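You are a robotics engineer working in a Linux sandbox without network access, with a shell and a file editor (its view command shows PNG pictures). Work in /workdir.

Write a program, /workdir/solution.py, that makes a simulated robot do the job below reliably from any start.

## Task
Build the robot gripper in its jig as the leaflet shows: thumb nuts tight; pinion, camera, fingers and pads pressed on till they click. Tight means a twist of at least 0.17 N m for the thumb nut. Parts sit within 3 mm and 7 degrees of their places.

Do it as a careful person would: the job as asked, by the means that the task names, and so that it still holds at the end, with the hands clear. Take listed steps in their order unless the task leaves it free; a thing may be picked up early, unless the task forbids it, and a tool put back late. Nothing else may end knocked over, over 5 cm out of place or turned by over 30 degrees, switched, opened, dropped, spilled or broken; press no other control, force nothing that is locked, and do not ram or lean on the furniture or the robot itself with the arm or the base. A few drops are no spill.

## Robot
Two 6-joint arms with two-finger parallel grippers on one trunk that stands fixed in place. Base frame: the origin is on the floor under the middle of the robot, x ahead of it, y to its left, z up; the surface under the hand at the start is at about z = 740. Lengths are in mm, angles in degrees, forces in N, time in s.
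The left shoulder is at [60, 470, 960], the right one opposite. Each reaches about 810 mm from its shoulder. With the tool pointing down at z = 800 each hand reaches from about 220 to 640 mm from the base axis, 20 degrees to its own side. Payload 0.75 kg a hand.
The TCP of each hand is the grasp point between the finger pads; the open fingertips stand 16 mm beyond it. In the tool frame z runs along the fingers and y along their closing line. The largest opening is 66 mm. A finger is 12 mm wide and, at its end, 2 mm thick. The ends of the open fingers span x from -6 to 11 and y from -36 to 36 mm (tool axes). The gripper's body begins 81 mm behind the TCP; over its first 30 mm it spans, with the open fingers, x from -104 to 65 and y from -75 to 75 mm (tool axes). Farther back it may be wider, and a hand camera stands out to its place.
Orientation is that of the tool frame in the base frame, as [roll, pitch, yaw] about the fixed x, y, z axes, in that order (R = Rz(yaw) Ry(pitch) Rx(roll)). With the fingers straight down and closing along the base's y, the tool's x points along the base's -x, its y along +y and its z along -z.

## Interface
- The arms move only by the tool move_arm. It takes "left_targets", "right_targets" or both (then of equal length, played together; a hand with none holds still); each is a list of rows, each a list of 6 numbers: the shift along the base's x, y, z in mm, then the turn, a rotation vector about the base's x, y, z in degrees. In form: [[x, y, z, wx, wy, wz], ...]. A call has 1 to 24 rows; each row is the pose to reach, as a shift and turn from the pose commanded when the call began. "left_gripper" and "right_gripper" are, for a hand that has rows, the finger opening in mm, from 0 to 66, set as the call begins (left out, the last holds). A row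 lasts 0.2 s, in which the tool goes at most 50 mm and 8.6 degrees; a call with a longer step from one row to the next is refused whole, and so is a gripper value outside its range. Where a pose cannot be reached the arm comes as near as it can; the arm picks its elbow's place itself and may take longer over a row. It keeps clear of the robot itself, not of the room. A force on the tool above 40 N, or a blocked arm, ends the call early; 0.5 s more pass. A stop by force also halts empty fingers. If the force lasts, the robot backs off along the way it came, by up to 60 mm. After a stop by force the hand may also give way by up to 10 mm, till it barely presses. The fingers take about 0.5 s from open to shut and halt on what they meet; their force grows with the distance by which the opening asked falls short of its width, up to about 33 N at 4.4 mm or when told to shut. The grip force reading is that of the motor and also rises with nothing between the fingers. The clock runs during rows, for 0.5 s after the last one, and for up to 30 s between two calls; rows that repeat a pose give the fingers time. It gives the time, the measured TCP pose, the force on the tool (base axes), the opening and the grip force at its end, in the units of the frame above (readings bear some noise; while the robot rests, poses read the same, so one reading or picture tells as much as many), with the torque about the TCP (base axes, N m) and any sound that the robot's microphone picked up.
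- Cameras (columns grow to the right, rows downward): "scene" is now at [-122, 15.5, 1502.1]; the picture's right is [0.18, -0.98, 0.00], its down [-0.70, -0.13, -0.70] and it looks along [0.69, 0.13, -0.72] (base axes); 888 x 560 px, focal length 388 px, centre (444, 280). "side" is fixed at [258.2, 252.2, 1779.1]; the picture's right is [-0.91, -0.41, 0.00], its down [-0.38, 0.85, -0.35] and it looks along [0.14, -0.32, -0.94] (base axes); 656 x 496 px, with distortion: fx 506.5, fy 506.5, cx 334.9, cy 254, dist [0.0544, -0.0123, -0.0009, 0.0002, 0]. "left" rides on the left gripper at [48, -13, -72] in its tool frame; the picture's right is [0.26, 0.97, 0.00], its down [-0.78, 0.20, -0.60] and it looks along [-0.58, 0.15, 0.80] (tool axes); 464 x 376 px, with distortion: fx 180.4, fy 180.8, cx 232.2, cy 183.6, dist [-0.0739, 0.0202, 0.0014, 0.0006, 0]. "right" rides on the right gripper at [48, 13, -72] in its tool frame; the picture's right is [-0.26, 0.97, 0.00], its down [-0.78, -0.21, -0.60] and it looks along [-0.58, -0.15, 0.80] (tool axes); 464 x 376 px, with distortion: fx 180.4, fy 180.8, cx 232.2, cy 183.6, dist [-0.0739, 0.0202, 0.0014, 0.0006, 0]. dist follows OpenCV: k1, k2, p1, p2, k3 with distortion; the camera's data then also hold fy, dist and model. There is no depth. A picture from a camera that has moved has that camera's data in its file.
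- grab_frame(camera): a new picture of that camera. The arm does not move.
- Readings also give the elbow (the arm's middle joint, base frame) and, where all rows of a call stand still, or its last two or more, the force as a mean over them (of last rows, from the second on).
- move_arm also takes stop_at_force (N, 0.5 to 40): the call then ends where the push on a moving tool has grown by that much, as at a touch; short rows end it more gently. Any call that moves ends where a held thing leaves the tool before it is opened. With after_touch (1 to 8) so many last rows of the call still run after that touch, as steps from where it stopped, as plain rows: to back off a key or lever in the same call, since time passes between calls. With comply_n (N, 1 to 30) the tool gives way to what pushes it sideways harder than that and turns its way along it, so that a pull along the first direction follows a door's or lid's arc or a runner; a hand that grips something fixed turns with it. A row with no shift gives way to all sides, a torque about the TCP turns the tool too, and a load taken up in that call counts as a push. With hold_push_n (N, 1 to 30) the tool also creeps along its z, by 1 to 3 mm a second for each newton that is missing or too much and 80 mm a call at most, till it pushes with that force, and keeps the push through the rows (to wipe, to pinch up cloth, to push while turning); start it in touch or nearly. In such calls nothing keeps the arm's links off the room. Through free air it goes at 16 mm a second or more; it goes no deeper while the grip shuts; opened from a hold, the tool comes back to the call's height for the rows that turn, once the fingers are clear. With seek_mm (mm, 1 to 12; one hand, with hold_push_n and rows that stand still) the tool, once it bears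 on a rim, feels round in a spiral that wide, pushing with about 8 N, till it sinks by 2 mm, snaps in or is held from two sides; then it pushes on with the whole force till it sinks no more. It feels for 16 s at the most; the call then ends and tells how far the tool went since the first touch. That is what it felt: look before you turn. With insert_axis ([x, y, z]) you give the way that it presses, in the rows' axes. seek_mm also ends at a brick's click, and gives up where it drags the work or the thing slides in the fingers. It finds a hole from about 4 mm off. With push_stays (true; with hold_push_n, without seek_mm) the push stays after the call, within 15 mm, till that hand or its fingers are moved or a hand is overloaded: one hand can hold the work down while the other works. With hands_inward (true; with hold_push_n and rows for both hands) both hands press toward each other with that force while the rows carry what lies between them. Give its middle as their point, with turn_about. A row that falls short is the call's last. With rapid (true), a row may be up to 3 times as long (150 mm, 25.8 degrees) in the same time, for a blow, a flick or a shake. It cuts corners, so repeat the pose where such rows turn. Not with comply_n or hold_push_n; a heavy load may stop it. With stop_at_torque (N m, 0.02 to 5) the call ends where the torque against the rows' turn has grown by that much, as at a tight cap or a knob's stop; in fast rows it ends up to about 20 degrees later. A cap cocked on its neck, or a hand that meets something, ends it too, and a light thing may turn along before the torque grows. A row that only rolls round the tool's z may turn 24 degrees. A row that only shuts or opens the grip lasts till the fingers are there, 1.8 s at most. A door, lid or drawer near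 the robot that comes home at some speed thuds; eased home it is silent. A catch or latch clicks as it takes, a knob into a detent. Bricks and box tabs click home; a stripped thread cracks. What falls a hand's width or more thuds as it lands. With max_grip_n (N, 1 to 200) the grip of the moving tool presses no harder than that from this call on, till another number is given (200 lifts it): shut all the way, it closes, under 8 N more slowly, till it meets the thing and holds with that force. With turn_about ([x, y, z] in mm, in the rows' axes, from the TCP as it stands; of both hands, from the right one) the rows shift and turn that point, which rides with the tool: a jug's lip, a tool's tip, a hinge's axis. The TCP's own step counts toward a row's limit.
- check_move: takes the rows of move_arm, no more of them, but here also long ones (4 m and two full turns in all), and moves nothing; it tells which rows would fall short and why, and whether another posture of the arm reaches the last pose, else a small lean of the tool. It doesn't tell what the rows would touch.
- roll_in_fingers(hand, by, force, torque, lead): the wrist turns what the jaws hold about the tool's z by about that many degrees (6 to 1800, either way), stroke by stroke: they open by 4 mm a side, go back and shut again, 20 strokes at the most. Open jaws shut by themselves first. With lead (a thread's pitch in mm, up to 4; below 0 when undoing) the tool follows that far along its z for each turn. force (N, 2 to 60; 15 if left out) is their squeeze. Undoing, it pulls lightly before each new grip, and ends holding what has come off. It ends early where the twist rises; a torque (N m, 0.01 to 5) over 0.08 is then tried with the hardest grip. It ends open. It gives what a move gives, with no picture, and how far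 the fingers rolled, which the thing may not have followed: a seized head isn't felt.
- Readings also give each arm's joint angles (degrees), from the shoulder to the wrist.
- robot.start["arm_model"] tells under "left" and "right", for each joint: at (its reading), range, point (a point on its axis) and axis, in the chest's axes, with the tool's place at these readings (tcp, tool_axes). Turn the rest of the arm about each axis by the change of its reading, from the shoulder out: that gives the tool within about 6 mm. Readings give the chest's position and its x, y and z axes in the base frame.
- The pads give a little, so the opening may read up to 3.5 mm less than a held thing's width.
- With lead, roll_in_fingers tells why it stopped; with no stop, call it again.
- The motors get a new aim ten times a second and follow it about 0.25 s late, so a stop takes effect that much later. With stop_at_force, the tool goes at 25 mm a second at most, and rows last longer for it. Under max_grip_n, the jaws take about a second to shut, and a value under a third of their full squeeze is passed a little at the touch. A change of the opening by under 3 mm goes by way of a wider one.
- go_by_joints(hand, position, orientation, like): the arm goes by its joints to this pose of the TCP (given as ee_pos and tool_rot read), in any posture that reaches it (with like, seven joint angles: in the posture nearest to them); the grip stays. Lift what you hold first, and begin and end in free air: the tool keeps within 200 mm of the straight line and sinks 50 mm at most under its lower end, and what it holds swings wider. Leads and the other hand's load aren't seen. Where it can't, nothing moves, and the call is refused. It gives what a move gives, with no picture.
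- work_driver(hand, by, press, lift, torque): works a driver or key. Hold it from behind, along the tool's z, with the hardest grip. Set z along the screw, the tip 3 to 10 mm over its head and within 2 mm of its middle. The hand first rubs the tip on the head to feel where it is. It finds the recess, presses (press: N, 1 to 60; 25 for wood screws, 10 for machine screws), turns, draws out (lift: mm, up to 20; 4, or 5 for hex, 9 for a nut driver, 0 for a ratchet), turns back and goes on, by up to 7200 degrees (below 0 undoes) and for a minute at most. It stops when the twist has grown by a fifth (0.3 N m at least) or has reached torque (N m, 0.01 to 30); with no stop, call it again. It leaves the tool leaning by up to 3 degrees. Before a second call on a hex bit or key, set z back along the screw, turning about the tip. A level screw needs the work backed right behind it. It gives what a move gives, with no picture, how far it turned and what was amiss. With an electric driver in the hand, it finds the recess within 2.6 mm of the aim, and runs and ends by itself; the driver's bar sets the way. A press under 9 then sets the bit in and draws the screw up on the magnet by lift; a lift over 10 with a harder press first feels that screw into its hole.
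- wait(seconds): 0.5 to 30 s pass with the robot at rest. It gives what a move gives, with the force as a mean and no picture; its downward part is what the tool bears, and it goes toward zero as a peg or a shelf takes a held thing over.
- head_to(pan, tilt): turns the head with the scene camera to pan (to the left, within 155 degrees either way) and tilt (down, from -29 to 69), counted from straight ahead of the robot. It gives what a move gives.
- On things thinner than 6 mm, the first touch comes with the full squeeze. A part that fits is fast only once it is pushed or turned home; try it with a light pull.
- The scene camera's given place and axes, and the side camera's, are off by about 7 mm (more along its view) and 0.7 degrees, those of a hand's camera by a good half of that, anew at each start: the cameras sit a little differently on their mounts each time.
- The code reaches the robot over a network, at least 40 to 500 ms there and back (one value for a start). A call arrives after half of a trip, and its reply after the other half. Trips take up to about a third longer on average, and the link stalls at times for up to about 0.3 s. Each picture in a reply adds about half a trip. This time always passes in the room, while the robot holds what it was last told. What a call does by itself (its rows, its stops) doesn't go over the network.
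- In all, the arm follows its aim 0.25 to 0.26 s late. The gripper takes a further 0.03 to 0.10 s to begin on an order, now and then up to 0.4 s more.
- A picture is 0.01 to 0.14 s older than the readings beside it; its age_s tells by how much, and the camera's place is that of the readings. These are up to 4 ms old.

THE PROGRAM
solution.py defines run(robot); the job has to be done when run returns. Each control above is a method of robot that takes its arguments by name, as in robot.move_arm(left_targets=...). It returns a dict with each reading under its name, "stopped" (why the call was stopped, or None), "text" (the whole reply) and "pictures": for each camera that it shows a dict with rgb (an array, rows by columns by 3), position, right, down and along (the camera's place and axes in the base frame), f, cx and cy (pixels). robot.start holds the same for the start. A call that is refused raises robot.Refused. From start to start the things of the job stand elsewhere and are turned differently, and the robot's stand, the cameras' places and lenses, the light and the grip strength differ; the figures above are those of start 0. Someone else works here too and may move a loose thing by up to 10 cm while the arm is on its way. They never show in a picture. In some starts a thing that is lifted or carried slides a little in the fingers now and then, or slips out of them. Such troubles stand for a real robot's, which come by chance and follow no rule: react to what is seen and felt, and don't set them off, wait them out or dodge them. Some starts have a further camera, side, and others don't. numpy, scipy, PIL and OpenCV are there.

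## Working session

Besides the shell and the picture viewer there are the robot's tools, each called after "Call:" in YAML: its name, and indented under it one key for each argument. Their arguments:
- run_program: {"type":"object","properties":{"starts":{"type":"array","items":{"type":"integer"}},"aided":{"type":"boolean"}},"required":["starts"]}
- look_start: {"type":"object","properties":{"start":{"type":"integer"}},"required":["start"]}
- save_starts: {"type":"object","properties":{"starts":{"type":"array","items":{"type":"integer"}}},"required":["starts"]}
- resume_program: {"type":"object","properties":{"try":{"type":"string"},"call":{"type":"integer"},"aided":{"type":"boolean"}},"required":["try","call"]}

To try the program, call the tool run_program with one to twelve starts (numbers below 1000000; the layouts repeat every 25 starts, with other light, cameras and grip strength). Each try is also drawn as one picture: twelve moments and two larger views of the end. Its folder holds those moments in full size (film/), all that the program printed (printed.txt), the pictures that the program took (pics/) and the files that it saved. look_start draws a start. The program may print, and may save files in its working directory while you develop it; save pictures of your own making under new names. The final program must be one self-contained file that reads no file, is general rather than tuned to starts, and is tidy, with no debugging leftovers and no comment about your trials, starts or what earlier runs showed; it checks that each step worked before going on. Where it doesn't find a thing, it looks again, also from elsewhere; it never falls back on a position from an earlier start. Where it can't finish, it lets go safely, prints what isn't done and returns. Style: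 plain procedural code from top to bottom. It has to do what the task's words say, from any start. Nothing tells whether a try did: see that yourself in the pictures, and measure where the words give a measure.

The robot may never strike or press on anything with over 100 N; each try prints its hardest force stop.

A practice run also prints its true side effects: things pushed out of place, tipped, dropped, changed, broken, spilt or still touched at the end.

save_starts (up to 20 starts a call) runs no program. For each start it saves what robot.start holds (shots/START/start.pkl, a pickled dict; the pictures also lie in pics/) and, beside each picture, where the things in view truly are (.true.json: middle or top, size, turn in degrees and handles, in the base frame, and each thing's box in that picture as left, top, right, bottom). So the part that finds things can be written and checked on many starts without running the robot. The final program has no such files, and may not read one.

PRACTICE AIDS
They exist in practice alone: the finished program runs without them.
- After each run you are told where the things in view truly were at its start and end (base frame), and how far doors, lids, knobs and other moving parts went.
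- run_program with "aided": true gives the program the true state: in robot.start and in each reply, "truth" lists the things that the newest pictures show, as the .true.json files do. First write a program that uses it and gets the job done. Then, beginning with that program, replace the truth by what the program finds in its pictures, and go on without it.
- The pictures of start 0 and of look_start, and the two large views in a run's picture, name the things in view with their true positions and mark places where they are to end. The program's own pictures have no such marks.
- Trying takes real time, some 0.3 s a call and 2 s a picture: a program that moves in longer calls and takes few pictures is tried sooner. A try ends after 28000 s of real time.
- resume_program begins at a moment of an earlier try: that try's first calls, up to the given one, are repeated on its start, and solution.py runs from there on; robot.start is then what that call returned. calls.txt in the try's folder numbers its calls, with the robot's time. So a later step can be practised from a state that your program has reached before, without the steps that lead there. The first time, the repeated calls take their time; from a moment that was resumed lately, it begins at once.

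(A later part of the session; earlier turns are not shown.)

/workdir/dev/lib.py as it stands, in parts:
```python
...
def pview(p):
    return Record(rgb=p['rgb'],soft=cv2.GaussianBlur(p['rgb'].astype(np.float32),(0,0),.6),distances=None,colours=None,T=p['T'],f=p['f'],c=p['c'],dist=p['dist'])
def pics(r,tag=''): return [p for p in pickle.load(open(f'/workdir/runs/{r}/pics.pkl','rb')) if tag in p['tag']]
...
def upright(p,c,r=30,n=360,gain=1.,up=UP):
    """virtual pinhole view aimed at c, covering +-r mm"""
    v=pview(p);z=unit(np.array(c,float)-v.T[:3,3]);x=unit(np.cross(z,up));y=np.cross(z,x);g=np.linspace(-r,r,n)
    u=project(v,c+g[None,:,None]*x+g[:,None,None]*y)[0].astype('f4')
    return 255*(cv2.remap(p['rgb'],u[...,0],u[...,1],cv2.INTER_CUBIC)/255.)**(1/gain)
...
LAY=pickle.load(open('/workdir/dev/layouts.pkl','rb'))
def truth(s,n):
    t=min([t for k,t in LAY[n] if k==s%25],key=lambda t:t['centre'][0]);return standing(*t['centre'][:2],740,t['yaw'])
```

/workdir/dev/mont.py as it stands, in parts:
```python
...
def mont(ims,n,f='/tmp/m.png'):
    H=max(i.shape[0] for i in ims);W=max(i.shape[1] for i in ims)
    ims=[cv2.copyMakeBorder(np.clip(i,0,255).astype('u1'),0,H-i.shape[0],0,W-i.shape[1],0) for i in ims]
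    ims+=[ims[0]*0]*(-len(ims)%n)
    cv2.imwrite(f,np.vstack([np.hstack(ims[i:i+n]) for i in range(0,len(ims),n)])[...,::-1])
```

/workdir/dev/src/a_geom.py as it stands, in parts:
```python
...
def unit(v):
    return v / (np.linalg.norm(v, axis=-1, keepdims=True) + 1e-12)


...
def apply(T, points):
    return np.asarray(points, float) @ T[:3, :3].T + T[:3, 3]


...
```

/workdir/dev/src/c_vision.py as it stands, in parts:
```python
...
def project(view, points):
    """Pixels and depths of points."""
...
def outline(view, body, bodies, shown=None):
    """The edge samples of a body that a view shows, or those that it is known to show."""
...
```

```bash
cd /workdir && cat dev/src/c_vision.py dev/src/d_world.py
```

```text
# ---------------------------------------------------------------- pictures

def make_view(picture):
    """A picture with its lens, its camera's pose and its brightness and hue channels."""
    axes = np.array([picture["right"], picture["down"], picture["along"]], float).T
    rgb = np.ascontiguousarray(picture["rgb"])
    return Record(rgb=rgb, soft=cv2.GaussianBlur(rgb.astype(np.float32), (0, 0), 0.6), distances=None,
                  T=frame(picture["position"], Rotation.from_matrix(axes).as_matrix()),
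                  f=np.array([picture["f"], picture.get("fy", picture["f"])], float),
                  c=np.array([picture["cx"], picture["cy"]], float) - PIXEL_SHIFT,
                  dist=np.array(picture.get("dist", np.zeros(5)), float))


PIXEL_SHIFT = 0.5


def project(view, points):
    """Pixels and depths of points."""
    local = (points - view.T[:3, 3]) @ view.T[:3, :3]
    depth = np.maximum(local[..., 2], 1.0)
    x, y = np.clip(local[..., 0] / depth, -3, 3), np.clip(local[..., 1] / depth, -3, 3)
    k1, k2, p1, p2, _ = view.dist
    r = np.minimum(x * x + y * y, 4.0)
    gain = 1 + r * (k1 + r * k2)
    bent = np.stack([x * gain + 2 * p1 * x * y + p2 * (r + 2 * x * x),
                     y * gain + p1 * (r + 2 * y * y) + 2 * p2 * x * y], -1)
    return bent * view.f + view.c, depth


def sight_lines(view, pixels):
    bent = (np.asarray(pixels, float).reshape(-1, 1, 2) - view.c) / view.f
    flat = cv2.undistortPoints(bent, np.eye(3), view.dist).reshape(-1, 2)
    return np.c_[flat, np.ones(len(flat))] @ view.T[:3, :3].T


def on_level(view, pixels, z):
    lines, eye = sight_lines(view, pixels), view.T[:3, 3]
    return eye + lines * ((z - eye[2]) / np.minimum(lines[:, 2:], -1e-3))


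def in_picture(view, pixels, border=3):
    rows, columns = view.rgb.shape[:2]
    return (pixels >= border).all(-1) & (pixels[..., 0] < columns - 1 - border) & (pixels[..., 1] < rows - 1 - border)


def sample(image, pixels):
    pixels = pixels.astype(np.float32)
    return cv2.remap(image, pixels[..., 0], pixels[..., 1], cv2.INTER_LINEAR, borderMode=cv2.BORDER_REPLICATE)


def unhidden(view, points, bodies, own=None):
    eye = view.T[:3, 3]
    limit = 1 - 0.6 / np.linalg.norm(points - eye, axis=1)
    free = np.ones(len(points), bool)
    for body in bodies:
        if free.any():
            free[free] = cast(body.shape, body.T, eye, points[free], -0.08 if body is own else body.halo)[0] > limit[free]
    return free


def pixel_slopes(view, points, pixels):
    """How the pixels of points move per millimetre along each base axis."""
    return (project(view, points[:, None] + 0.01 * np.eye(3))[0] - pixels[:, None]) / 0.01


def outline(view, body, bodies, shown=None):
    """The edge samples of a body that a view shows, or those that it is known to show."""
    edges, T = body.shape.edges, body.T
    sight = unit(apply(inverse(T), view.T[:3, 3]) - edges.at)
    face_n, face_m = dot(edges.n, sight), dot(edges.m, sight)
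    contour = (face_n > 0) != (face_m > 0)
    index = np.flatnonzero(contour | (~edges.smooth & (np.minimum(face_n, face_m) > 0.1)))
    if shown is not None:
        index, bodies = shown, []
    n, m, along = edges.n[index], edges.m[index], edges.along[index]
    side = unit(np.cross(along, sight[index]))
    side *= np.where(dot(side, n + m) < 0, -1, 1)[:, None]
    bulge = np.where(contour[index, None], side, unit(n + m)) - (n + m) / (1 + dot(n, m))[:, None]
    points = apply(T, edges.at[index] + edges.fillet[index, None] * bulge)
    pixels, depth = project(view, points)
    keep = in_picture(view, pixels) & (depth > 15)
    keep[keep] = unhidden(view, apply(T, edges.at[index[keep]]), bodies, body)
    if body.kind == "hand":
        keep &= np.isinf(cast(body.shape, T, view.T[:3, 3], apply(T, edges.at[index] + 0.2 * side))[0])
    index, points, pixels = index[keep], points[keep], pixels[keep]
    slopes = pixel_slopes(view, points, pixels)
    tangent = np.einsum("ni,nij->nj", along[keep] @ T[:3, :3].T, slopes)
    normal = unit(tangent)[:, ::-1] * [1, -1]
    normal *= np.where(dot(normal, np.einsum("ni,nij->nj", side[keep] @ T[:3, :3].T, slopes)) < 0, -1, 1)[:, None]
    return Record(index=index, points=points, pixels=pixels, normal=normal, slopes=slopes,
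                  length=np.linalg.norm(tangent, axis=1) * edges.length[index], contour=contour[index])


def find_edges(view, line, reach):
    """For each sample: how far along its normal the picture has an edge, and how clear that is."""
    steps = np.arange(-reach - 1.5, reach + 1.6, 0.5)
    tangent = line.normal[:, ::-1] * [1, -1] * np.clip(line.length / 3, 0.7, 2.0)[:, None]
    across = line.pixels[:, None] + steps[:, None] * line.normal[:, None]
    colours = sum(sample(view.soft, across + k * tangent[:, None]) for k in (-1, 0, 1)) / 3
    slope = np.linalg.norm(colours[:, 2:] - colours[:, :-2], axis=2)
    slope = (slope[:, 2:] + 2 * slope[:, 1:-1] + slope[:, :-2]) / 4
    before, here, after = slope[:, :-2], slope[:, 1:-1], slope[:, 2:]
    noise = 3.0 + 0.025 * colours.mean((1, 2))[:, None]
    clear = here ** 2 / (here ** 2 + noise ** 2)
    merit = ((here >= before) & (here > after)) * clear * here ** 0.4 * np.exp(-0.8 * (steps[3:-3] / reach) ** 2)
    best = np.arange(len(merit)), merit.argmax(1)
    bend = np.minimum(before[best] - 2 * here[best] + after[best], -1e-6)
    found = steps[3:-3][best[1]] + np.clip(0.25 * (before[best] - after[best]) / bend, -0.25, 0.25)
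    return found, (merit[best] > 0) * clear[best] ** 2


def lever(points, pivot, slopes):
    """Pixel motion per step (mm, degrees) of a pose that carries the points."""
    return np.concatenate([slopes, np.cross((points - pivot)[:, :, None], slopes, axis=1) * DEG], axis=1)


def edge_distances(view):
    """For eight edge directions, each pixel's distance from the nearest edge that runs so."""
    if view.distances is None:
        image = 16 * np.sqrt(cv2.GaussianBlur(view.soft, (0, 0), 0.8) + 6)
        dx, dy = cv2.Sobel(image, -1, 1, 0), cv2.Sobel(image, -1, 0, 1)
        xx, yy, xy = dot(dx, dx), dot(dy, dy), dot(dx, dy)
        angle, strength = np.arctan2(2 * xy, xx - yy) / 2, 8 * np.hypot(xx - yy, 2 * xy) ** 0.5
        floor = max(2.6 * np.median(strength[::3, ::3]), 150)
        edge = cv2.Canny((strength * np.cos(angle)).astype(np.int16), (strength * np.sin(angle)).astype(np.int16),
                         floor, 1.8 * floor, L2gradient=True) > 0
        view.distances = np.array([
            cv2.distanceTransform((~(edge & (abs(wrap(angle / DEG - 22.5 * k, 180)) < 24))).astype(np.uint8), cv2.DIST_L2, 3)
            for k in range(8)]).clip(0, 100)
    return view.distances


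def match(view, line, poses, blur):
    """How well an outline meets the picture's edges after each of many rigid motions, from 0 to 1."""
    points = line.points @ poses[:, :3, :3].transpose(0, 2, 1) + poses[:, None, :3, 3]
    pixels = project(view, points)[0]
    shown = in_picture(view, pixels, 1)
    column, row = np.rint(pixels * shown[..., None]).astype(int).transpose(2, 0, 1)
    direction = np.rint(np.arctan2(line.normal[:, 1], line.normal[:, 0]) * 8 / np.pi).astype(int) % 8
    near = 1 / (1 + (edge_distances(view)[direction, row, column] / blur) ** 2)
    return np.where(shown, near, 0.3).mean(1)


def motions(steps, pivot):
    """Rigid motions that shift by steps[:, :3] and turn by steps[:, 3:] about a pivot."""
    poses = np.tile(np.eye(4), (len(steps), 1, 1))
    poses[:, :3, :3] = Rotation.from_rotvec(steps[:, 3:] * DEG).as_matrix()
    poses[:, :3, 3] = pivot + steps[:, :3] - poses[:, :3, :3] @ pivot
    return poses


def search(view, body, line, spread):
    """The rigid motion of a body, within a spread, that best lays its outline on the picture."""
    picked = np.searchsorted(np.cumsum(line.length), (np.arange(80) + 0.5) / 80 * line.length.sum())
    line = Record(**{key: value[picked] for key, value in vars(line).items()})
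    J = np.einsum("nij,nj->ni", lever(line.points, PIVOT, line.slopes), line.normal) @ spread
    effect, axes = np.linalg.eigh(J.T @ J / len(J))
    blur = max(np.sqrt(effect.sum()) / 3, 1.5)
    guesses = RANDOM.normal(size=(int(np.clip(400 * blur, 400, 2500)), 6))
    while True:
        fit = match(view, line, motions(guesses @ spread.T, PIVOT), min(blur, 6.0))
        order = np.argsort(0.004 * dot(guesses, guesses) - fit)[:max(len(guesses) // 12, 20)]
        if blur < 1.3:
            return motions(guesses[order[:1]] @ spread.T, PIVOT)[0]
        blur *= 0.72
        jitter = RANDOM.normal(size=(len(order), 9, 6)) / np.sqrt(4 + 2.5 * abs(effect) / blur ** 2) @ axes.T
        jitter[:, 0] = 0
        guesses = (guesses[order, None] + jitter).reshape(-1, 6)


RANDOM = np.random.default_rng(0)


# ---------------------------------------------------------------- the arms' geometry

SHOULDERS = {"left": np.array([60.0, 470.0, 960.0]), "right": np.array([60.0, -470.0, 960.0])}
JOINT_SIGNS = {"left": np.array([-1, 1, 1, -1, 1, -1]), "right": np.ones(6)}
LINKS = np.array([305.85, 300.0, 199.74])
ELBOW_BEND = 11.227
JOINT_LOW = np.array([-170, -95, 27, -170, 7, -171])
JOINT_HIGH = np.array([170, 66, 172, 170, 120, 171])


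def about(axis, degrees):
    """Rotation matrices about the x, y or z axis (0, 1, 2) for one angle or many."""
    angle = np.asarray(degrees, float) * DEG
    i, j = (axis + 1) % 3, (axis + 2) % 3
    R = np.zeros(angle.shape + (3, 3))
    R[..., axis, axis] = 1
    R[..., i, i] = R[..., j, j] = np.cos(angle)
    R[..., j, i], R[..., i, j] = np.sin(angle), -np.sin(angle)
    return R


def chain(hand, q, links=LINKS):
    """The tool's pose, the places of shoulder, elbow, wrist and TCP, and the six joint axes."""
    waist = about(2, q[0])
    forearm = waist @ about(1, q[1] + q[2])
    rolled = forearm @ about(2, q[3])
    tool = rolled @ about(1, q[4]) @ about(2, q[5])
    ways = np.array([waist @ about(1, q[1] + ELBOW_BEND)[:, 2], forearm[:, 2], tool[:, 2]])
    places = np.cumsum(np.vstack([SHOULDERS[hand], ways * links[:, None]]), axis=0)
    return frame(places[3], tool), places, np.array([UP, waist[:, 1], waist[:, 1], ways[1], rolled[:, 1], ways[2]])


def solve_joints(hand, T, links=LINKS):
    """Joint angles for one tool pose or many; out of reach, the elbow comes out straight."""
    wrist = T[..., :3, 3] - T[..., :3, 2] * links[2] - SHOULDERS[hand]
    bend = np.arccos(np.clip((dot(wrist, wrist) - links[0] ** 2 - links[1] ** 2) / (2 * links[0] * links[1]), -1, 1))
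    waist = np.arctan2(wrist[..., 1], wrist[..., 0]) / DEG
    upper = (np.arctan2(np.hypot(wrist[..., 0], wrist[..., 1]), wrist[..., 2])
             - np.arctan2(links[1] * np.sin(bend), links[0] + links[1] * np.cos(bend))) / DEG
    M = np.swapaxes(about(2, waist) @ about(1, upper + bend / DEG), -1, -2) @ T[..., :3, :3]
    return np.stack([waist, upper - ELBOW_BEND, bend / DEG + ELBOW_BEND, np.arctan2(M[..., 1, 2], M[..., 0, 2]) / DEG,
                     np.arccos(np.clip(M[..., 2, 2], -1, 1)) / DEG, np.arctan2(M[..., 2, 1], -M[..., 2, 0]) / DEG], -1)


def weight_torques(hand, q):
    """Roughly the torque of the arm's own weight about each joint, in N m."""
    _, places, axes = chain(hand, q)
    lumps = places[:3] + np.diff(places, axis=0) * np.array([[0.7], [0.55], [0.45]])
    return np.array([np.array([8.0, 7.3, 7.0])[link:] @ np.cross(UP, lumps[link:] - places[link]) @ axis / 1000
                     for link, axis in zip((0, 0, 1, 2, 2, 2), axes)])


# ---------------------------------------------------------------- what is known of the world
#
# Every body hangs on a parent: the table, the housing, a tool. One Kalman filter holds how
# unsure each of these poses is, together with each arm's errors: six joint offsets, six
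# flexes under its own weight and three link lengths.

PIVOT = np.array([500.0, 0.0, 780.0])
ARM_ERRORS = [1.2, 1.2, 1.2, 3, 3, 3.5, 0, 0.05, 0.08, 0.3, 0.3, 0, 1, 1, 0.7]
DRIFT = np.array([0.7, 0.7, 0.7, 0.2, 0.2, 0.2])
world = Record()


def new_slot(sigma):
    start = len(world.cov)
    world.cov = block_diag(world.cov, np.diag(np.square(sigma)))
    return slice(start, len(world.cov))


def own_twists(T):
    """Turns a step in a pose's own axes into a shift and a turn about PIVOT."""
    twists = np.zeros((6, 6))
    x, y, z = (T[:3, 3] - PIVOT) * DEG
    twists[:3, :3] = twists[3:, 3:] = T[:3, :3]
    twists[:3, 3:] = np.array([[0, -z, y], [z, 0, -x], [-y, x, 0]]) @ T[:3, :3]
    return twists


def add_body(kind, parent, local, sigma):
    body = Record(kind=kind, parent=parent, local=local, slot=new_slot(sigma), halo=-0.08,
                  shape=shape_of(kind) if kind in MODELS else None, known=True, built=False)
    world.bodies.append(body)
    refresh()
    return body


def true_joints(arm, q, torques):
    return q + arm.errors[:6] + arm.errors[6:12] * torques


def refresh():
    """Works out each body's pose T, and J, how that pose moves with the filter's state."""
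    for body in world.bodies:
        body.T = None
    for arm in world.arms:
        T, arm.places, axes = chain(arm.hand, true_joints(arm, arm.q, arm.torques), LINKS + arm.errors[12:])
        twists = np.c_[np.cross(arm.places[[0, 0, 1, 2, 2, 2]] - PIVOT, axes) * DEG, axes].T
        stretches = np.c_[unit(np.diff(arm.places, axis=0)), np.zeros((3, 3))].T
        arm.T, arm.J = T, np.zeros((6, len(world.cov)))
        arm.J[:, arm.slot] = np.c_[twists, twists * arm.torques, stretches]
    for body in world.bodies:
        work_out(body)


def work_out(body):
    if body.T is not None:
        return
    if body.parent is None:
        body.T, body.J = body.local, np.zeros((6, len(world.cov)))
    else:
        work_out(body.parent)
        body.T, body.J = body.parent.T @ body.local, body.parent.J.copy()
    body.J[:, body.slot] += own_twists(body.T)


def remember():
    return [body.local for body in world.bodies], [arm.errors for arm in world.arms]


def correct(memory, step):
    """Sets the state to a remembered one plus a step."""
    for body, local in zip(world.bodies, memory[0]):
        own = step[body.slot]
        body.local = local @ frame(own[:3], turn(*own[3:])) if own.any() else local
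    for arm, errors in zip(world.arms, memory[1]):
        arm.errors = errors + step[arm.slot]
    refresh()


def measure(H, surprise, sigma):
    """Takes in that H times the state is off by so much."""
    gain = np.linalg.solve(H @ world.cov @ H.T + np.diag(np.square(sigma)), H @ world.cov).T
    world.cov = world.cov - gain @ (H @ world.cov)
    world.cov = (world.cov + world.cov.T) / 2
    correct(remember(), gain @ surprise)


def loosen(body, sigma):
    world.cov[body.slot, body.slot] += np.diag(np.square(sigma))


def fade(body, kept):
    world.cov[body.slot] *= kept
    world.cov[:, body.slot] *= kept


def suppose(body, parent, T, sigma):
    """Forgets what was known of a body's pose and starts from a guess."""
    body.parent, body.local = parent, T if parent is None else inverse(parent.T) @ T
    fade(body, 0.0)
    loosen(body, sigma)
    refresh()


def hang(body, parent, sigma):
    """Lets a body ride on another parent from now on."""
    change = np.eye(len(world.cov))
    change[body.slot] = np.linalg.solve(own_twists(body.T), body.J - parent.J)
    world.cov = change @ world.cov @ change.T
    body.parent, body.local = parent, inverse(parent.T) @ body.T
    loosen(body, sigma)
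    refresh()


def doubt(body, other):
    """Standard deviations of one body's pose against another's, in its own axes."""
    H = np.linalg.solve(own_twists(body.T), body.J - other.J)
    return np.sqrt(np.maximum(dot(H @ world.cov, H), 0))


def solid_bodies():
    return [body for body in world.bodies if body.shape is not None and body.known]
```

```bash
cd /workdir && cat dev/src/e_arms.py dev/src/f_look.py dev/harness.py dev/lib.py dev/fitm.py solution.py
```

```text
# ---------------------------------------------------------------- moving the arms
#
# A joint sags under the arm's weight and sticks within a band about its aim, so each aim is
# set off by that much from the angle that is wanted.

STIFFNESS = np.array([43, 105, 200, 78, 37, 10]) * DEG
BAND = np.array([0.2, 1.0, 0.5, 0, 0, 0])
MOUNTS = {"left": frame((48.6, -12.8, -73.5), turn(-31.2, -24.0, 72.4)),
          "right": frame((48.6, 12.8, -73.5), turn(-25.7, -33.4, 100.8))}


def read_pose(hand):
    rotation = Rotation.from_euler("xyz", world.reply[hand + "_tool_rot"], degrees=True)
    return frame(world.reply[hand + "_ee_pos"], rotation.as_matrix())


def read_joints(hand):
    """The joint readings, sharpened by the finer reading of the tool's pose."""
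    q = np.delete(world.reply[hand + "_joint angles"], 2) * JOINT_SIGNS[hand]
    T, places, axes = chain(hand, q)
    J = np.c_[np.cross(axes, places[3] - places[[0, 0, 1, 2, 2, 2]]) * DEG, axes].T
    return q + np.linalg.solve(J.T @ J + np.eye(6), J.T @ offset(T, read_pose(hand)))


def add_arm(hand):
    q = read_joints(hand)
    arm = Record(hand=hand, q=q, torques=weight_torques(hand, q), errors=np.zeros(15), slot=new_slot(ARM_ERRORS),
                 aim=q, bias=np.zeros((2, 6)), opening=66.0, held=None)
    world.arms.append(arm)
    arm.tool = add_body("hand", arm, np.eye(4), DRIFT)
    arm.palm = add_body(hand + " palm", arm.tool, np.eye(4), np.zeros(6))
    arm.camera = add_body("camera", arm.tool, MOUNTS[hand], [3.2, 3.2, 3.8, 0.4, 0.4, 0.4])
    arm.tool.shape, arm.tool.halo, arm.palm.halo = fingers_shape(66), 0.6, 3.0
    return arm


def take_reply(reply):
    world.reply = reply
    for arm in world.arms:
        q = read_joints(arm.hand)
        moved = offset(chain(arm.hand, arm.q)[0], chain(arm.hand, q)[0])
        kept = 0.995 * np.exp(-np.linalg.norm(moved / [250, 250, 250, 50, 50, 50]))
        fade(arm.tool, kept)
        loosen(arm.tool, DRIFT * np.sqrt(1 - kept ** 2))
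        arm.tool.local = nudged(np.eye(4), kept * offset(np.eye(4), arm.tool.local))
        arm.q, arm.torques, arm.opening = q, weight_torques(arm.hand, q), reply[arm.hand + "_opening"]
        arm.tool.shape = fingers_shape(max(round(arm.opening), 0))
    refresh()


def drive(arm, aims, opening=None, rest=0, pace=1.0, **options):
    """Takes the arm's aim through a list of joint angles; tells whether it went all the way."""
    path = [arm.aim]
    for aim in aims:
        start = path[-1]
        count = max(1, int(np.ceil(abs(aim - start) @ [1.7, 1.6, 1.2, 1, 1, 1] / (8.2 * pace))))
        path += [start + (aim - start) * (k + 1) / count for k in range(count)]
    path = path[1:] + path[-1:] * rest
    if opening is not None:
        options[arm.hand + "_gripper"] = float(np.clip(opening, 0, 66))
    for first in range(0, len(path), 24):
        begin = chain(arm.hand, arm.aim)[0]
        options[arm.hand + "_targets"] = [offset(begin, chain(arm.hand, q)[0]).tolist() for q in path[first:first + 24]]
        take_reply(world.robot.move_arm(**options))
        if world.reply["stopped"] or "out of reach" in world.reply["text"]:
            arm.aim = arm.q
            return False
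        arm.aim = path[first:first + 24][-1]
    return True


def joints_for(arm, T):
    """The joint readings at which the tool truly has a pose."""
    q = solve_joints(arm.hand, T @ inverse(arm.tool.local), LINKS + arm.errors[12:])
    return q - arm.errors[:6] - arm.errors[6:12] * (weight_torques(arm.hand, q) if q.ndim == 1 else arm.torques)


def pose_at(arm, q):
    return chain(arm.hand, true_joints(arm, q, arm.torques), LINKS + arm.errors[12:])[0] @ arm.tool.local


def aim_for(arm, q, way):
    """The aim that brings the joints to q when they arrive moving that way (-1 to 1)."""
    bias = (arm.bias[0] * (1 - way) + arm.bias[1] * (1 + way)) / 2
    return q - weight_torques(arm.hand, q) / STIFFNESS + BAND * way + bias


def go(arm, stations, opening=None, rest=0, pace=1.0, **options):
    """Takes the joints through a list of angles."""
    ways = np.clip(np.diff([arm.q] + list(stations), axis=0) / 0.04, -1, 1)
    return drive(arm, [aim_for(arm, q, way) for q, way in zip(stations, ways)], opening, rest, pace, **options)


def leaning(heading, lean, roll=0.0):
    """The tool's axes when its fingers point down and by lean toward a heading."""
    return about(2, heading) @ about(1, -np.asarray(lean)) @ np.diag([-1.0, 1, -1]) @ about(2, roll)


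def heading_to(arm, point):
    return np.arctan2(point[1] - SHOULDERS[arm.hand][1], point[0] - SHOULDERS[arm.hand][0]) / DEG


def within_limits(q):
    return ((q > JOINT_LOW) & (q < JOINT_HIGH)).all(-1)


# ---------------------------------------------------------------- looking

def snap(arm):
    view = make_view(world.robot.grab_frame(camera=arm.hand)["pictures"][arm.hand])
    view.camera, view.T = arm.camera, arm.camera.T
    return view


def in_the_way(view, body):
    """The bodies that may hide a part of this one."""
    bodies = [other for other in solid_bodies() if other is not body
              and not (other.kind.endswith("palm") and other.parent is view.camera.parent)] + [body]
    towards = np.array([apply(other.T, other.shape.middle) for other in bodies]) - view.T[:3, 3]
    away, radius = np.linalg.norm(towards, axis=1), np.array([other.shape.radius + 3 for other in bodies])
    half = np.where(radius < away, np.arcsin(np.minimum(radius / away, 1)), np.pi)
    apart = np.arccos(np.clip(unit(towards) @ unit(towards[-1]), -1, 1))
    return list(itertools.compress(bodies, (apart < half + half[-1]) & (away - radius < away[-1] + radius[-1])))


def evidence(view, body, line, reach):
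    """What the edges near an outline say of the body's pose: information, pull, and how well they fit."""
    found, clear = find_edges(view, line, reach)
    J = np.c_[np.einsum("nij,nj->ni", lever(line.points, PIVOT, line.slopes), line.normal), line.contour]
    near = 1 / (1 + (found / max(reach / 3.5, 0.5)) ** 2)
    weight = clear * near ** 1.5 * np.minimum(line.length, 6) / 3 / max(reach / 5, 0.4) ** 2
    A, g = J.T @ (J * weight[:, None]), J.T @ (weight * found)

    # Blur makes an outline look a little wider or narrower, and no model is exact.
    width = A[:6, 6] / (A[6, 6] + 1 / 0.25 ** 2)
    A, g = A[:6, :6] - np.outer(width, A[6, :6]), g[:6] - width * g[6]
    flaw = own_twists(body.T @ frame(body.shape.middle)) * np.repeat([0.08, 0.1 / body.shape.radius / DEG], 3)
    soften = np.linalg.inv(np.eye(6) + A @ flaw @ flaw.T)
    share = line.length * np.where(line.contour, 1.0, 0.5)
    return soften @ A, soften @ g, np.sqrt(clear) * (abs(found) < 1.0) @ share / share.sum()


def observe(view, body, least=0.45, keep=True):
    """Finds a body near where it is expected and, if it fits well enough, takes that in. Returns the fit."""
    view.T = view.camera.T
    if not in_picture(view, project(view, apply(body.T, body.shape.corners))[0]).any():
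        return None
    others = in_the_way(view, body)
    line = outline(view, body, others)
    if line.length.sum() < 25:
        return None
    memory, step = remember(), np.zeros(len(world.cov))
    H = body.J - view.camera.J
    S = H @ world.cov @ H.T + 1e-8 * np.eye(6)
    J = np.einsum("nij,nj->ni", lever(line.points, PIVOT, line.slopes), line.normal)
    if np.sqrt(np.mean(dot(J @ S, J))) > 1.2:
        wanted = inverse(view.T) @ search(view, body, line, np.linalg.cholesky(S) * 1.3) @ body.T
        for _ in range(3):
            motion = view.camera.T @ wanted @ inverse(body.T)
            step += world.cov @ H.T @ np.linalg.solve(S + 1e-3 * np.eye(6), offset(frame(PIVOT), motion @ frame(PIVOT)))
            correct(memory, step)
    for reach in (4, 3, 2, 1.5):
        view.T, H = view.camera.T, body.J - view.camera.J
        line = outline(view, body, others, line.index if reach in (3, 1.5) else None)
        if line.length.sum() < 20:
            fit = 0.0
            break
        A, g, fit = evidence(view, body, line, reach)
        gain = world.cov @ H.T @ np.linalg.inv(np.eye(6) + A @ H @ world.cov @ H.T)
        step = gain @ (g + A @ H @ step)
        correct(memory, step)
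    if keep and fit >= least:
        world.cov = world.cov - gain @ A @ (H @ world.cov)
        world.cov = (world.cov + world.cov.T) / 2
    else:
        correct(memory, 0 * step)
    view.T = view.camera.T
    return fit


def find_jig():
    """Finds the jig, the one large wooden thing on the table, with the head camera."""
    view = snap_scene()
    red, green, blue = view.soft.transpose(2, 0, 1) + 1
    rows, columns = np.nonzero((red > 1.45 * blue) & (green > 1.2 * blue) & (red < 1.5 * green) & (red > 70))
    spots = on_level(view, np.c_[columns, rows], TABLE + 7)[:, :2]
    counts, xs, ys = np.histogram2d(*spots.T, bins=[np.arange(300, 720, 10), np.arange(-400, 400, 10)])
    ix, iy = np.unravel_index(cv2.blur(np.minimum(counts, 4), (23, 11)).argmax(), counts.shape)
    suppose(world.jig, None, standing(xs[ix] + 5, ys[iy] + 5, TABLE, -90), [15, 15, 0.3, 0.02, 0.02, 6])
    return observe(view, world.jig), observe(view, world.housing)


def snap_scene():
    view = make_view(world.robot.grab_frame(camera="scene")["pictures"]["scene"])
    view.camera = world.eye
    world.head.local = view.T
    refresh()
    view.T = world.eye.T
    return view


TABLE = 740.0


def wake_up(robot):
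    world.robot, world.reply = robot, robot.start
    world.bodies, world.arms, world.cov = [], [], np.zeros((0, 0))
    for hand in SHOULDERS:
        add_arm(hand)
    world.head = add_body("head", None, np.eye(4), np.zeros(6))
    world.eye = add_body("camera", world.head, np.eye(4), [6, 6, 10, 0.6, 0.6, 0.6])
    world.jig = add_body("jig", None, frame(PIVOT), np.zeros(6))
    world.housing = add_body("housing", world.jig, frame((0, 0, 7)), [0.2, 0.2, 0.05, 0.02, 0.02, 0.1])


"""development wrapper: logs calls, saves pictures with the state of the filter"""
import sys,time,traceback
sys.path.insert(0,'/workdir/dev')
import lib
from lib import *
LF=open('log.txt','w');PICS=[];MOVES=[]
def log(*a): print(f"[{world.reply['time_s']:.0f}]",*a,file=LF,flush=True)
_snap,_drive,_observe=lib.snap,lib.drive,lib.observe
TAG=['']
def snap(arm):
    v=_snap(arm);PICS.append(dict(rgb=v.rgb,f=v.f,c=v.c,dist=v.dist,T=v.T,tool=arm.tool.T,op=arm.opening,cam=arm.hand,tag=TAG[0]));return v
def drive(arm,aims,*a,**k):
    q0,a0=arm.q,arm.aim;r=_drive(arm,aims,*a,**k);MOVES.append(dict(h=arm.hand,q0=q0,a0=a0,aim=arm.aim,q=arm.q,tag=TAG[0],t=world.reply['time_s'],pose=read_pose(arm.hand),args=(a,k)))
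    if not r:log('SHORT',world.reply['text'])
    return r
def observe(view,body,*a,**k):
    T=inverse(view.camera.T)@body.T;f=_observe(view,body,*a,**k)
    if f is not None:log('obs',body.kind,round(f,2),offset(T,inverse(view.camera.T)@body.T))
    return f
lib.snap,lib.drive,lib.observe=snap,drive,observe
def guarded(f):
    def run(robot):
        try:f(robot)
        except Exception:print(traceback.format_exc()[-600:])
        finally:pickle.dump(PICS,open('pics.pkl','wb'));pickle.dump(MOVES,open('moves.pkl','wb'))
    return run
import os,glob,pickle,sys
os.environ.setdefault('OPENBLAS_NUM_THREADS','1')
for _f in sorted(glob.glob('/workdir/dev/src/*.py')): exec(compile(open(_f).read(),_f,'exec'))
from mont import mont
np.set_printoptions(precision=2,suppress=True,linewidth=200)
def load(r,tag=''): return [l for l in pickle.load(open(f'/workdir/runs/{r}/log.pkl','rb')) if 'rgb' in l and tag in l['tag']]
def overlay(view,show,bodies=None,k=3,crop=None,gain=1.,pad=12):
    L=[outline(view,b,bodies or show) for b in show]
    H,W=view.rgb.shape[:2]
    if crop=='auto' and len(L[0]['pixels']):
        P=L[0]['pixels'];lo=np.maximum(P.min(0)-pad,0).astype(int);hi=np.minimum(P.max(0)+pad,[W,H]).astype(int);crop=(*lo,*hi);k=k/max(hi-lo)
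    elif crop=='auto':crop=None;k=k/W
    x0,y0,x1,y1=crop or (0,0,W,H)
    im=cv2.resize(np.clip(255*(view.rgb[y0:y1,x0:x1]/255.)**(1/gain),0,255).astype('u1'),None,fx=k,fy=k,interpolation=cv2.INTER_CUBIC)
    for l,c in zip(L,itertools.cycle([(0,255,0),(255,0,255),(0,255,255),(255,0,0)])):
        for p,n,s in zip(l['pixels'],l['normal'],l['length']):
            t=np.array([n[1],-n[0]])*s*.25;a,b=[tuple((((p+d-[x0,y0]+.5)*k-.5)*16).astype(int)) for d in (t,-t)]
            cv2.line(im,a,b,c,1,cv2.LINE_AA,4)
    return im
def grid(im,x0,y0,x1,y1,k,step=10,gain=1.):
    o=cv2.resize((255*(im[y0:y1,x0:x1]/255.)**(1/gain)).astype('u1'),None,fx=k,fy=k,interpolation=cv2.INTER_CUBIC)
    for x in range(-(-x0//step)*step,x1,step):
        X=int((x-x0+.5)*k);cv2.line(o,(X,0),(X,6),(255,0,0));cv2.putText(o,str(x),(X-10,17),0,.35,(255,0,0))
    for y in range(-(-y0//step)*step,y1,step):
        Y=int((y-y0+.5)*k);cv2.line(o,(0,Y),(6,Y),(255,0,0));cv2.putText(o,str(y),(8,Y+4),0,.35,(255,0,0))
    return o
def tool(l,h): return frame(l['r'][h+'_ee_pos'],Rotation.from_euler('xyz',l['r'][h+'_tool_rot'],degrees=True).as_matrix())
def pview(p):
    return Record(rgb=p['rgb'],soft=cv2.GaussianBlur(p['rgb'].astype(np.float32),(0,0),.6),distances=None,colours=None,T=p['T'],f=p['f'],c=p['c'],dist=p['dist'])
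def pics(r,tag=''): return [p for p in pickle.load(open(f'/workdir/runs/{r}/pics.pkl','rb')) if tag in p['tag']]
def phand(p): return Record(kind='hand',shape=fingers_shape(round(p['op'])),T=p['tool'],halo=.7)
def upright(p,c,r=30,n=360,gain=1.,up=UP):
    """virtual pinhole view aimed at c, covering +-r mm"""
    v=pview(p);z=unit(np.array(c,float)-v.T[:3,3]);x=unit(np.cross(z,up));y=np.cross(z,x);g=np.linspace(-r,r,n)
    u=project(v,c+g[None,:,None]*x+g[:,None,None]*y)[0].astype('f4')
    return 255*(cv2.remap(p['rgb'],u[...,0],u[...,1],cv2.INTER_CUBIC)/255.)**(1/gain)
def ortho(p,T,z,x0,x1,y0,y1,k=8,Tc=None):
    v=pview(p);X,Y=np.meshgrid(np.arange(x0*k,x1*k)/k,np.arange(y1*k,y0*k,-1)/k)
    u=project(v,apply(T,np.dstack([X,Y,X*0+z])))[0].astype('f4');return cv2.remap(p['rgb'],u[...,0],u[...,1],cv2.INTER_CUBIC)
LAY=pickle.load(open('/workdir/dev/layouts.pkl','rb'))
def truth(s,n):
    t=min([t for k,t in LAY[n] if k==s%25],key=lambda t:t['centre'][0]);return standing(*t['centre'][:2],740,t['yaw'])
from lib import *
def bundle(build,P,free,items,reaches=(6,4,3,2,2,1.5,1.5),psig=2.,verbose=True,keep=None):
    """items: dict(view,T,sig[,others,arg]); every item has own object pose (or shared by key 'g'); shared params"""
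    P0=dict(P)
    for i,it in enumerate(items): it.setdefault('T0',it['T'].copy());it.setdefault('g',('own',i))
    G=list(dict.fromkeys(it['g'] for it in items))
    for reach in reaches:
        M={}
        for arg in {it.get('arg',()) for it in items}:
            def V(P): b=build(P,*arg);return np.vstack([s[1] for s in b[0]]+list(b[1]))
            M[arg]=make_shape(*build(P,*arg)),[(V({**P,k:P[k]+.01})-V(P))/.01 for k in free]
        n=len(free);N=n+6*len(G);seen=set()
        A=np.zeros((N,N));g=np.zeros(N);A[:n,:n]=np.eye(n)/psig**2;g[:n]=[(P0[k]-P[k])/psig**2 for k in free];rs=[]
        for it in items:
            sh,D=M[it.get('arg',())];i=G.index(it['g'])
            b=Record(shape=sh,T=it['T'],kind='x',halo=-.08);it['body']=b;l=outline(it['view'],b,[b]+it.get('others',[]))
            ix=np.r_[np.arange(n),n+6*i+np.arange(6)].astype(int);s=np.array(it['sig'],float)
            if i not in seen:A[ix[n:],ix[n:]]+=1/s**2;g[ix[n:]]+=offset(it['T'],it['T0'])/s**2;seen.add(i)
            if len(l.index)<5:rs.append(9);continue
            d,c=find_edges(it['view'],l,reach);e=sh.edges;k=l.index;gr=np.einsum('nij,nj->ni',l.slopes,l.normal)
            if keep:c=c*keep(l,e)
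            Jp=[dot(gr@it['T'][:3,:3],x[e.a[k]]*(1-e.share[k,None])+x[e.b[k]]*e.share[k,None]) for x in D]
            J=np.column_stack(Jp+[np.einsum('nij,nj->ni',lever(l.points,it['T'][:3,3],l.slopes),l.normal)])
            w=c*np.minimum(l.length/3,1)/(1+(d/(reach/4))**2)/.5**2
            A[np.ix_(ix,ix)]+=J.T@(J*w[:,None]);g[ix]+=J.T@(w*d);rs.append(np.median(abs(d[c>.3])) if (c>.3).any() else 9);it['l']=l;it['d']=d;it['c']=c
        x=np.linalg.solve(A,g)
        for j,k in enumerate(free):P[k]+=x[j]
        for it,r in zip(items,rs):i=G.index(it['g']);it['T']=nudged(it['T'],x[n+6*i:n+6*i+6]);it['body'].T=it['T'];it['res']=r
    sd=np.sqrt(np.diag(np.linalg.inv(A)))
    if verbose:print(','.join(f'{k}={P[k]:.2f}'+(f'({sd[j]:.1f})' if sd[j]>.15 else '') for j,k in enumerate(free)),'\nres',np.percentile(rs,[0,50,80,100]),len(rs))
    return P
import sys
sys.path.insert(0,'/workdir/dev')
from harness import *
lib.STIFFNESS=lib.STIFFNESS*np.array([1,4.2,2.2,3,3,1])
def park(arm):
    s=1 if arm.hand=='left' else -1
    go(arm,[joints_for(arm,frame((330,s*400,1000),leaning(-15*s,10)))])
def sync(arm):
    T=read_pose(arm.hand);arm.aim=solve_joints(arm.hand,T)
    take_reply(world.robot.go_by_joints(hand=arm.hand,position=world.reply[arm.hand+'_ee_pos'],orientation=world.reply[arm.hand+'_tool_rot']))
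@guarded
def run(robot):
    wake_up(robot)
    for arm in world.arms:
        sync(arm);observe(snap(arm),arm.tool);park(arm);drive(arm,[],30,3);observe(snap(arm),arm.tool)
    find_jig();v=snap_scene();PICS.append(dict(rgb=v.rgb,f=v.f,c=v.c,dist=v.dist,T=v.T,cam='scene',tag='scene'))
    TR={}
    for t in robot.start['truth']:
        if t['name'] not in TR or t['centre'][0]<TR[t['name']]['centre'][0]:TR[t['name']]=t
    for arm in world.arms:
        s=1 if arm.hand=='left' else -1;c=world.jig.T[:3,3];TAG[0]='jig'
        for dh,le,ro,back,z in((0,25,0,70,150),(-45,45,0,50,140),(0,40,90,20,150),(30,45,170,10,150),(45,45,0,50,140),(0,15,0,130,130)):
            h=heading_to(arm,c);q=joints_for(arm,frame(c+about(2,h+dh/2)@[-back,0,z],leaning(h+dh,le,ro)))
            if not within_limits(q):continue
            go(arm,[q],66,rest=3);v=snap(arm);observe(v,world.housing);observe(v,world.jig)
        for n in (['guide deck','slotted cover','brass pinion','battery pack','motor controller','servo motor'] if s>0 else ['orange rack bar','blue rack bar','steel roller','cover spacer','thumb nut','orange finger','palm camera']):
            c=np.array(TR[n]['centre']);TAG[0]=n;h=heading_to(arm,c)
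            views=[(-60,35,0),(0,0,130),(0,0,70),(0,30,0),(0,0,-70),(0,0,-130),(60,35,0),(25,35,-130),(-25,35,130)]
            if n in('battery pack','motor controller'):views=views[::2]
            for dh,le,ro in views:
                R=leaning(h+dh,le,ro);T=frame(c,R)@frame([-8,0,-15]);d=T[:3,:3]@unit(np.array([35,10,-90.]))
                for k in range(30):
                    P=np.vstack([apply(T,arm.tool.shape.edges.at),apply(T,arm.palm.shape.edges.at)]);ok=P[:,2].min()>762
                    for t in robot.start['truth']+[dict(centre=world.jig.T[:3,3],size=[200,0],foot_top_z=[0,828])]:
                        m=np.hypot(*(P[:,:2]-t['centre'][:2]).T)<max(t['size'][:2])/2+25+(130 if 'finger' in t.get('name','') else 0)
                        if m.any() and P[m,2].min()<t['foot_top_z'][1]+14:ok=False
                    if ok:break
                    T=nudged(T,np.r_[d*2+UP*3,0,0,0])
                q=joints_for(arm,T);qh=joints_for(arm,raised(T,max(890-T[2,3],0)))
                if not within_limits(q):continue
                go(arm,[joints_for(arm,raised(arm.tool.T,max(890-arm.tool.T[2,3],0))),qh,q],rest=3);snap(arm)
        go(arm,[joints_for(arm,raised(arm.tool.T,90))]);park(arm)
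```

View /workdir/dev/leaflet.png

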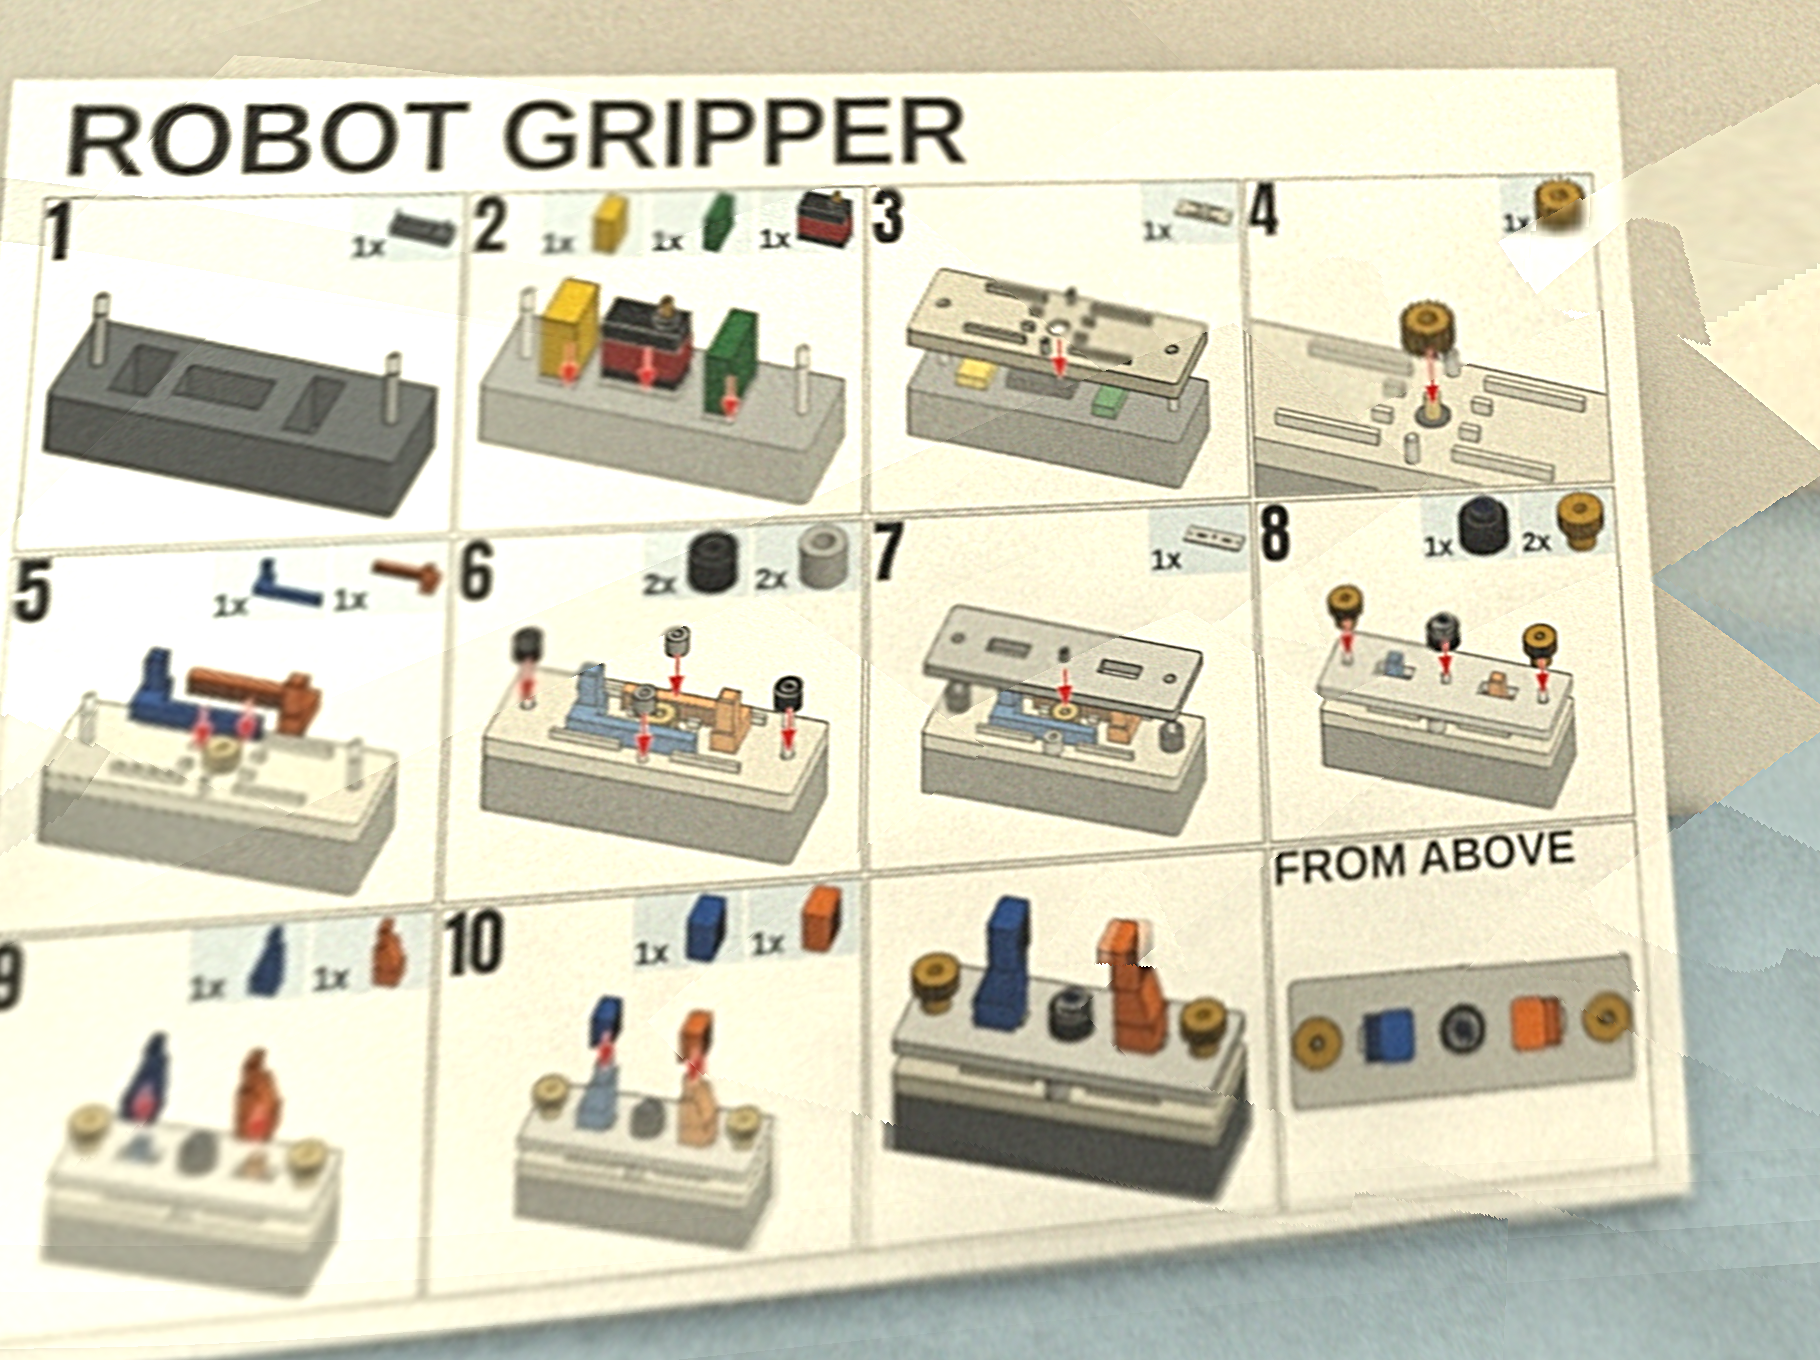

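```bash
cd /workdir && cat dev/mont.py && python3 -c "
import sys;sys.path.insert(0,'dev')
from lib import *
for n in LAY:
    t=LAY[n][0][1];print(n,len(LAY[n]),{k:t[k] for k in t if k not in('name','box','centre')})
for s in (1,7,12):
    P=pics(f'014_start{s}');import collections;print(collections.Counter(p['tag'] for p in P))
"
```

```text
import numpy as np,cv2
def mont(ims,n,f='/tmp/m.png'):
    H=max(i.shape[0] for i in ims);W=max(i.shape[1] for i in ims)
    ims=[cv2.copyMakeBorder(np.clip(i,0,255).astype('u1'),0,H-i.shape[0],0,W-i.shape[1],0) for i in ims]
    ims+=[ims[0]*0]*(-len(ims)%n)
    cv2.imwrite(f,np.vstack([np.hstack(ims[i:i+n]) for i in range(0,len(ims),n)])[...,::-1])
servo motor 25 {'size': [40.0, 20.0, 55.0], 'yaw': -83.0, 'tilt': 0, 'foot_top_z': [740.0, 795.0]}
motor controller 25 {'size': [14.0, 38.0, 40.0], 'yaw': -89.0, 'tilt': 0, 'foot_top_z': [740.0, 779.0]}
battery pack 25 {'size': [18.0, 32.0, 40.0], 'yaw': -128.0, 'tilt': 0, 'foot_top_z': [740.0, 779.0]}
guide deck 25 {'size': [170.0, 58.0, 22.0], 'yaw': -102.0, 'tilt': 0, 'foot_top_z': [740.0, 762.0]}
slotted cover 25 {'size': [170.0, 58.0, 16.0], 'yaw': -83.0, 'tilt': 0, 'foot_top_z': [740.0, 756.0]}
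orange rack bar 25 {'size': [70.0, 24.0, 34.0], 'yaw': -125.0, 'tilt': 0, 'foot_top_z': [740.0, 773.0]}
steel roller 50 {'size': [12.0, 12.0, 11.0], 'yaw': -91.0, 'tilt': 0, 'foot_top_z': [740.0, 751.0]}
cover spacer 50 {'size': [16.0, 16.0, 13.0], 'yaw': -110.0, 'tilt': 0, 'foot_top_z': [740.0, 753.0]}
blue rack bar 25 {'size': [70.0, 24.0, 34.0], 'yaw': -91.0, 'tilt': 0, 'foot_top_z': [740.0, 773.0]}
brass pinion 25 {'size': [17.0, 17.0, 11.0], 'yaw': -97.0, 'tilt': 0, 'foot_top_z': [740.0, 751.0]}
thumb nut 50 {'size': [24.0, 24.0, 22.0], 'yaw': -85.0, 'tilt': 0, 'foot_top_z': [740.0, 762.0]}
palm camera 25 {'size': [24.0, 24.0, 19.0], 'yaw': -121.0, 'tilt': 0, 'foot_top_z': [740.0, 759.0]}
orange finger 25 {'size': [22.0, 22.0, 60.0], 'yaw': -80.0, 'tilt': 0, 'foot_top_z': [740.0, 800.0]}
Counter({'jig': 11, 'guide deck': 9, 'brass pinion': 9, 'servo motor': 9, 'steel roller': 9, 'cover spacer': 9, 'orange finger': 9, 'palm camera': 9, 'orange rack bar': 8, 'blue rack bar': 8, 'battery pack': 5, 'motor controller': 5, '': 4, 'scene': 1, 'slotted cover': 1, 'thumb nut': 1})
Counter({'jig': 12, 'guide deck': 9, 'slotted cover': 9, 'orange rack bar': 9, 'blue rack bar': 9, 'steel roller': 9, 'thumb nut': 9, 'orange finger': 9, 'brass pinion': 8, 'servo motor': 8, 'cover spacer': 8, 'battery pack': 5, 'motor controller': 5, '': 4, 'palm camera': 3, 'scene': 1})
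Counter({'jig': 12, 'guide deck': 9, 'slotted cover': 9, 'servo motor': 9, 'orange rack bar': 9, 'blue rack bar': 9, 'steel roller': 9, 'cover spacer': 9, 'orange finger': 9, 'brass pinion': 8, 'battery pack': 5, 'motor controller': 5, '': 4, 'thumb nut': 4, 'palm camera': 3, 'scene': 1})
```

```bash
cd /workdir && python3 - <<'E'
import re
s=open('dev/lib.py').read()
s=s.replace("len(L[0]['pixels'])","len(L[0].pixels)").replace("P=L[0]['pixels']","P=L[0].pixels").replace("zip(l['pixels'],l['normal'],l['length'])","zip(l.pixels,l.normal,l.length)")
s+='''
def shown(p,bodies,c=None,r=30,n=360,gain=1.,others=(),col=None):
    """upright close-up with outlines of bodies"""
    v=pview(p) if isinstance(p,dict) else p;b=bodies[0]
    if c is None:c=apply(b.T,b.shape.middle)
    e=v.T[:3,3];z=unit(np.array(c,float)-e);x=unit(np.cross(z,UP));y=np.cross(z,x);g=np.linspace(-r,r,n)
    u=project(v,c+g[None,:,None]*x+g[:,None,None]*y)[0].astype('f4')
    im=(255*(cv2.remap(v.rgb,u[...,0],u[...,1],cv2.INTER_CUBIC)/255.)**(1/gain)).astype('u1');D=np.linalg.norm(c-e)
    for b,cl in zip(bodies,itertools.cycle(col or [(0,255,0),(255,0,255),(0,255,255),(255,0,0)])):
        l=outline(v,b,list(bodies)+list(others),None);Q=l.points-e;Q=Q/(Q@z)[:,None]*D
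        for a in np.c_[Q@x,Q@y]:
            if abs(a).max()<r:cv2.circle(im,tuple(((a+r)/(2*r)*(n-1)*16).astype(int)),14,cl,-1,cv2.LINE_AA,4)
    return im
'''
open('dev/lib.py','w').write(s)
E
python3 - <<'E'
import sys;sys.path.insert(0,'/workdir/dev')
from lib import *
P=pics('014_start1','guide deck');T=truth(1,'guide deck')
ims=[upright(P[i],T[:3,3]+[0,0,12],45,480) for i in (0,1,3,6,7,8)]
mont(ims,3)
E
```

```text
(no output)
```

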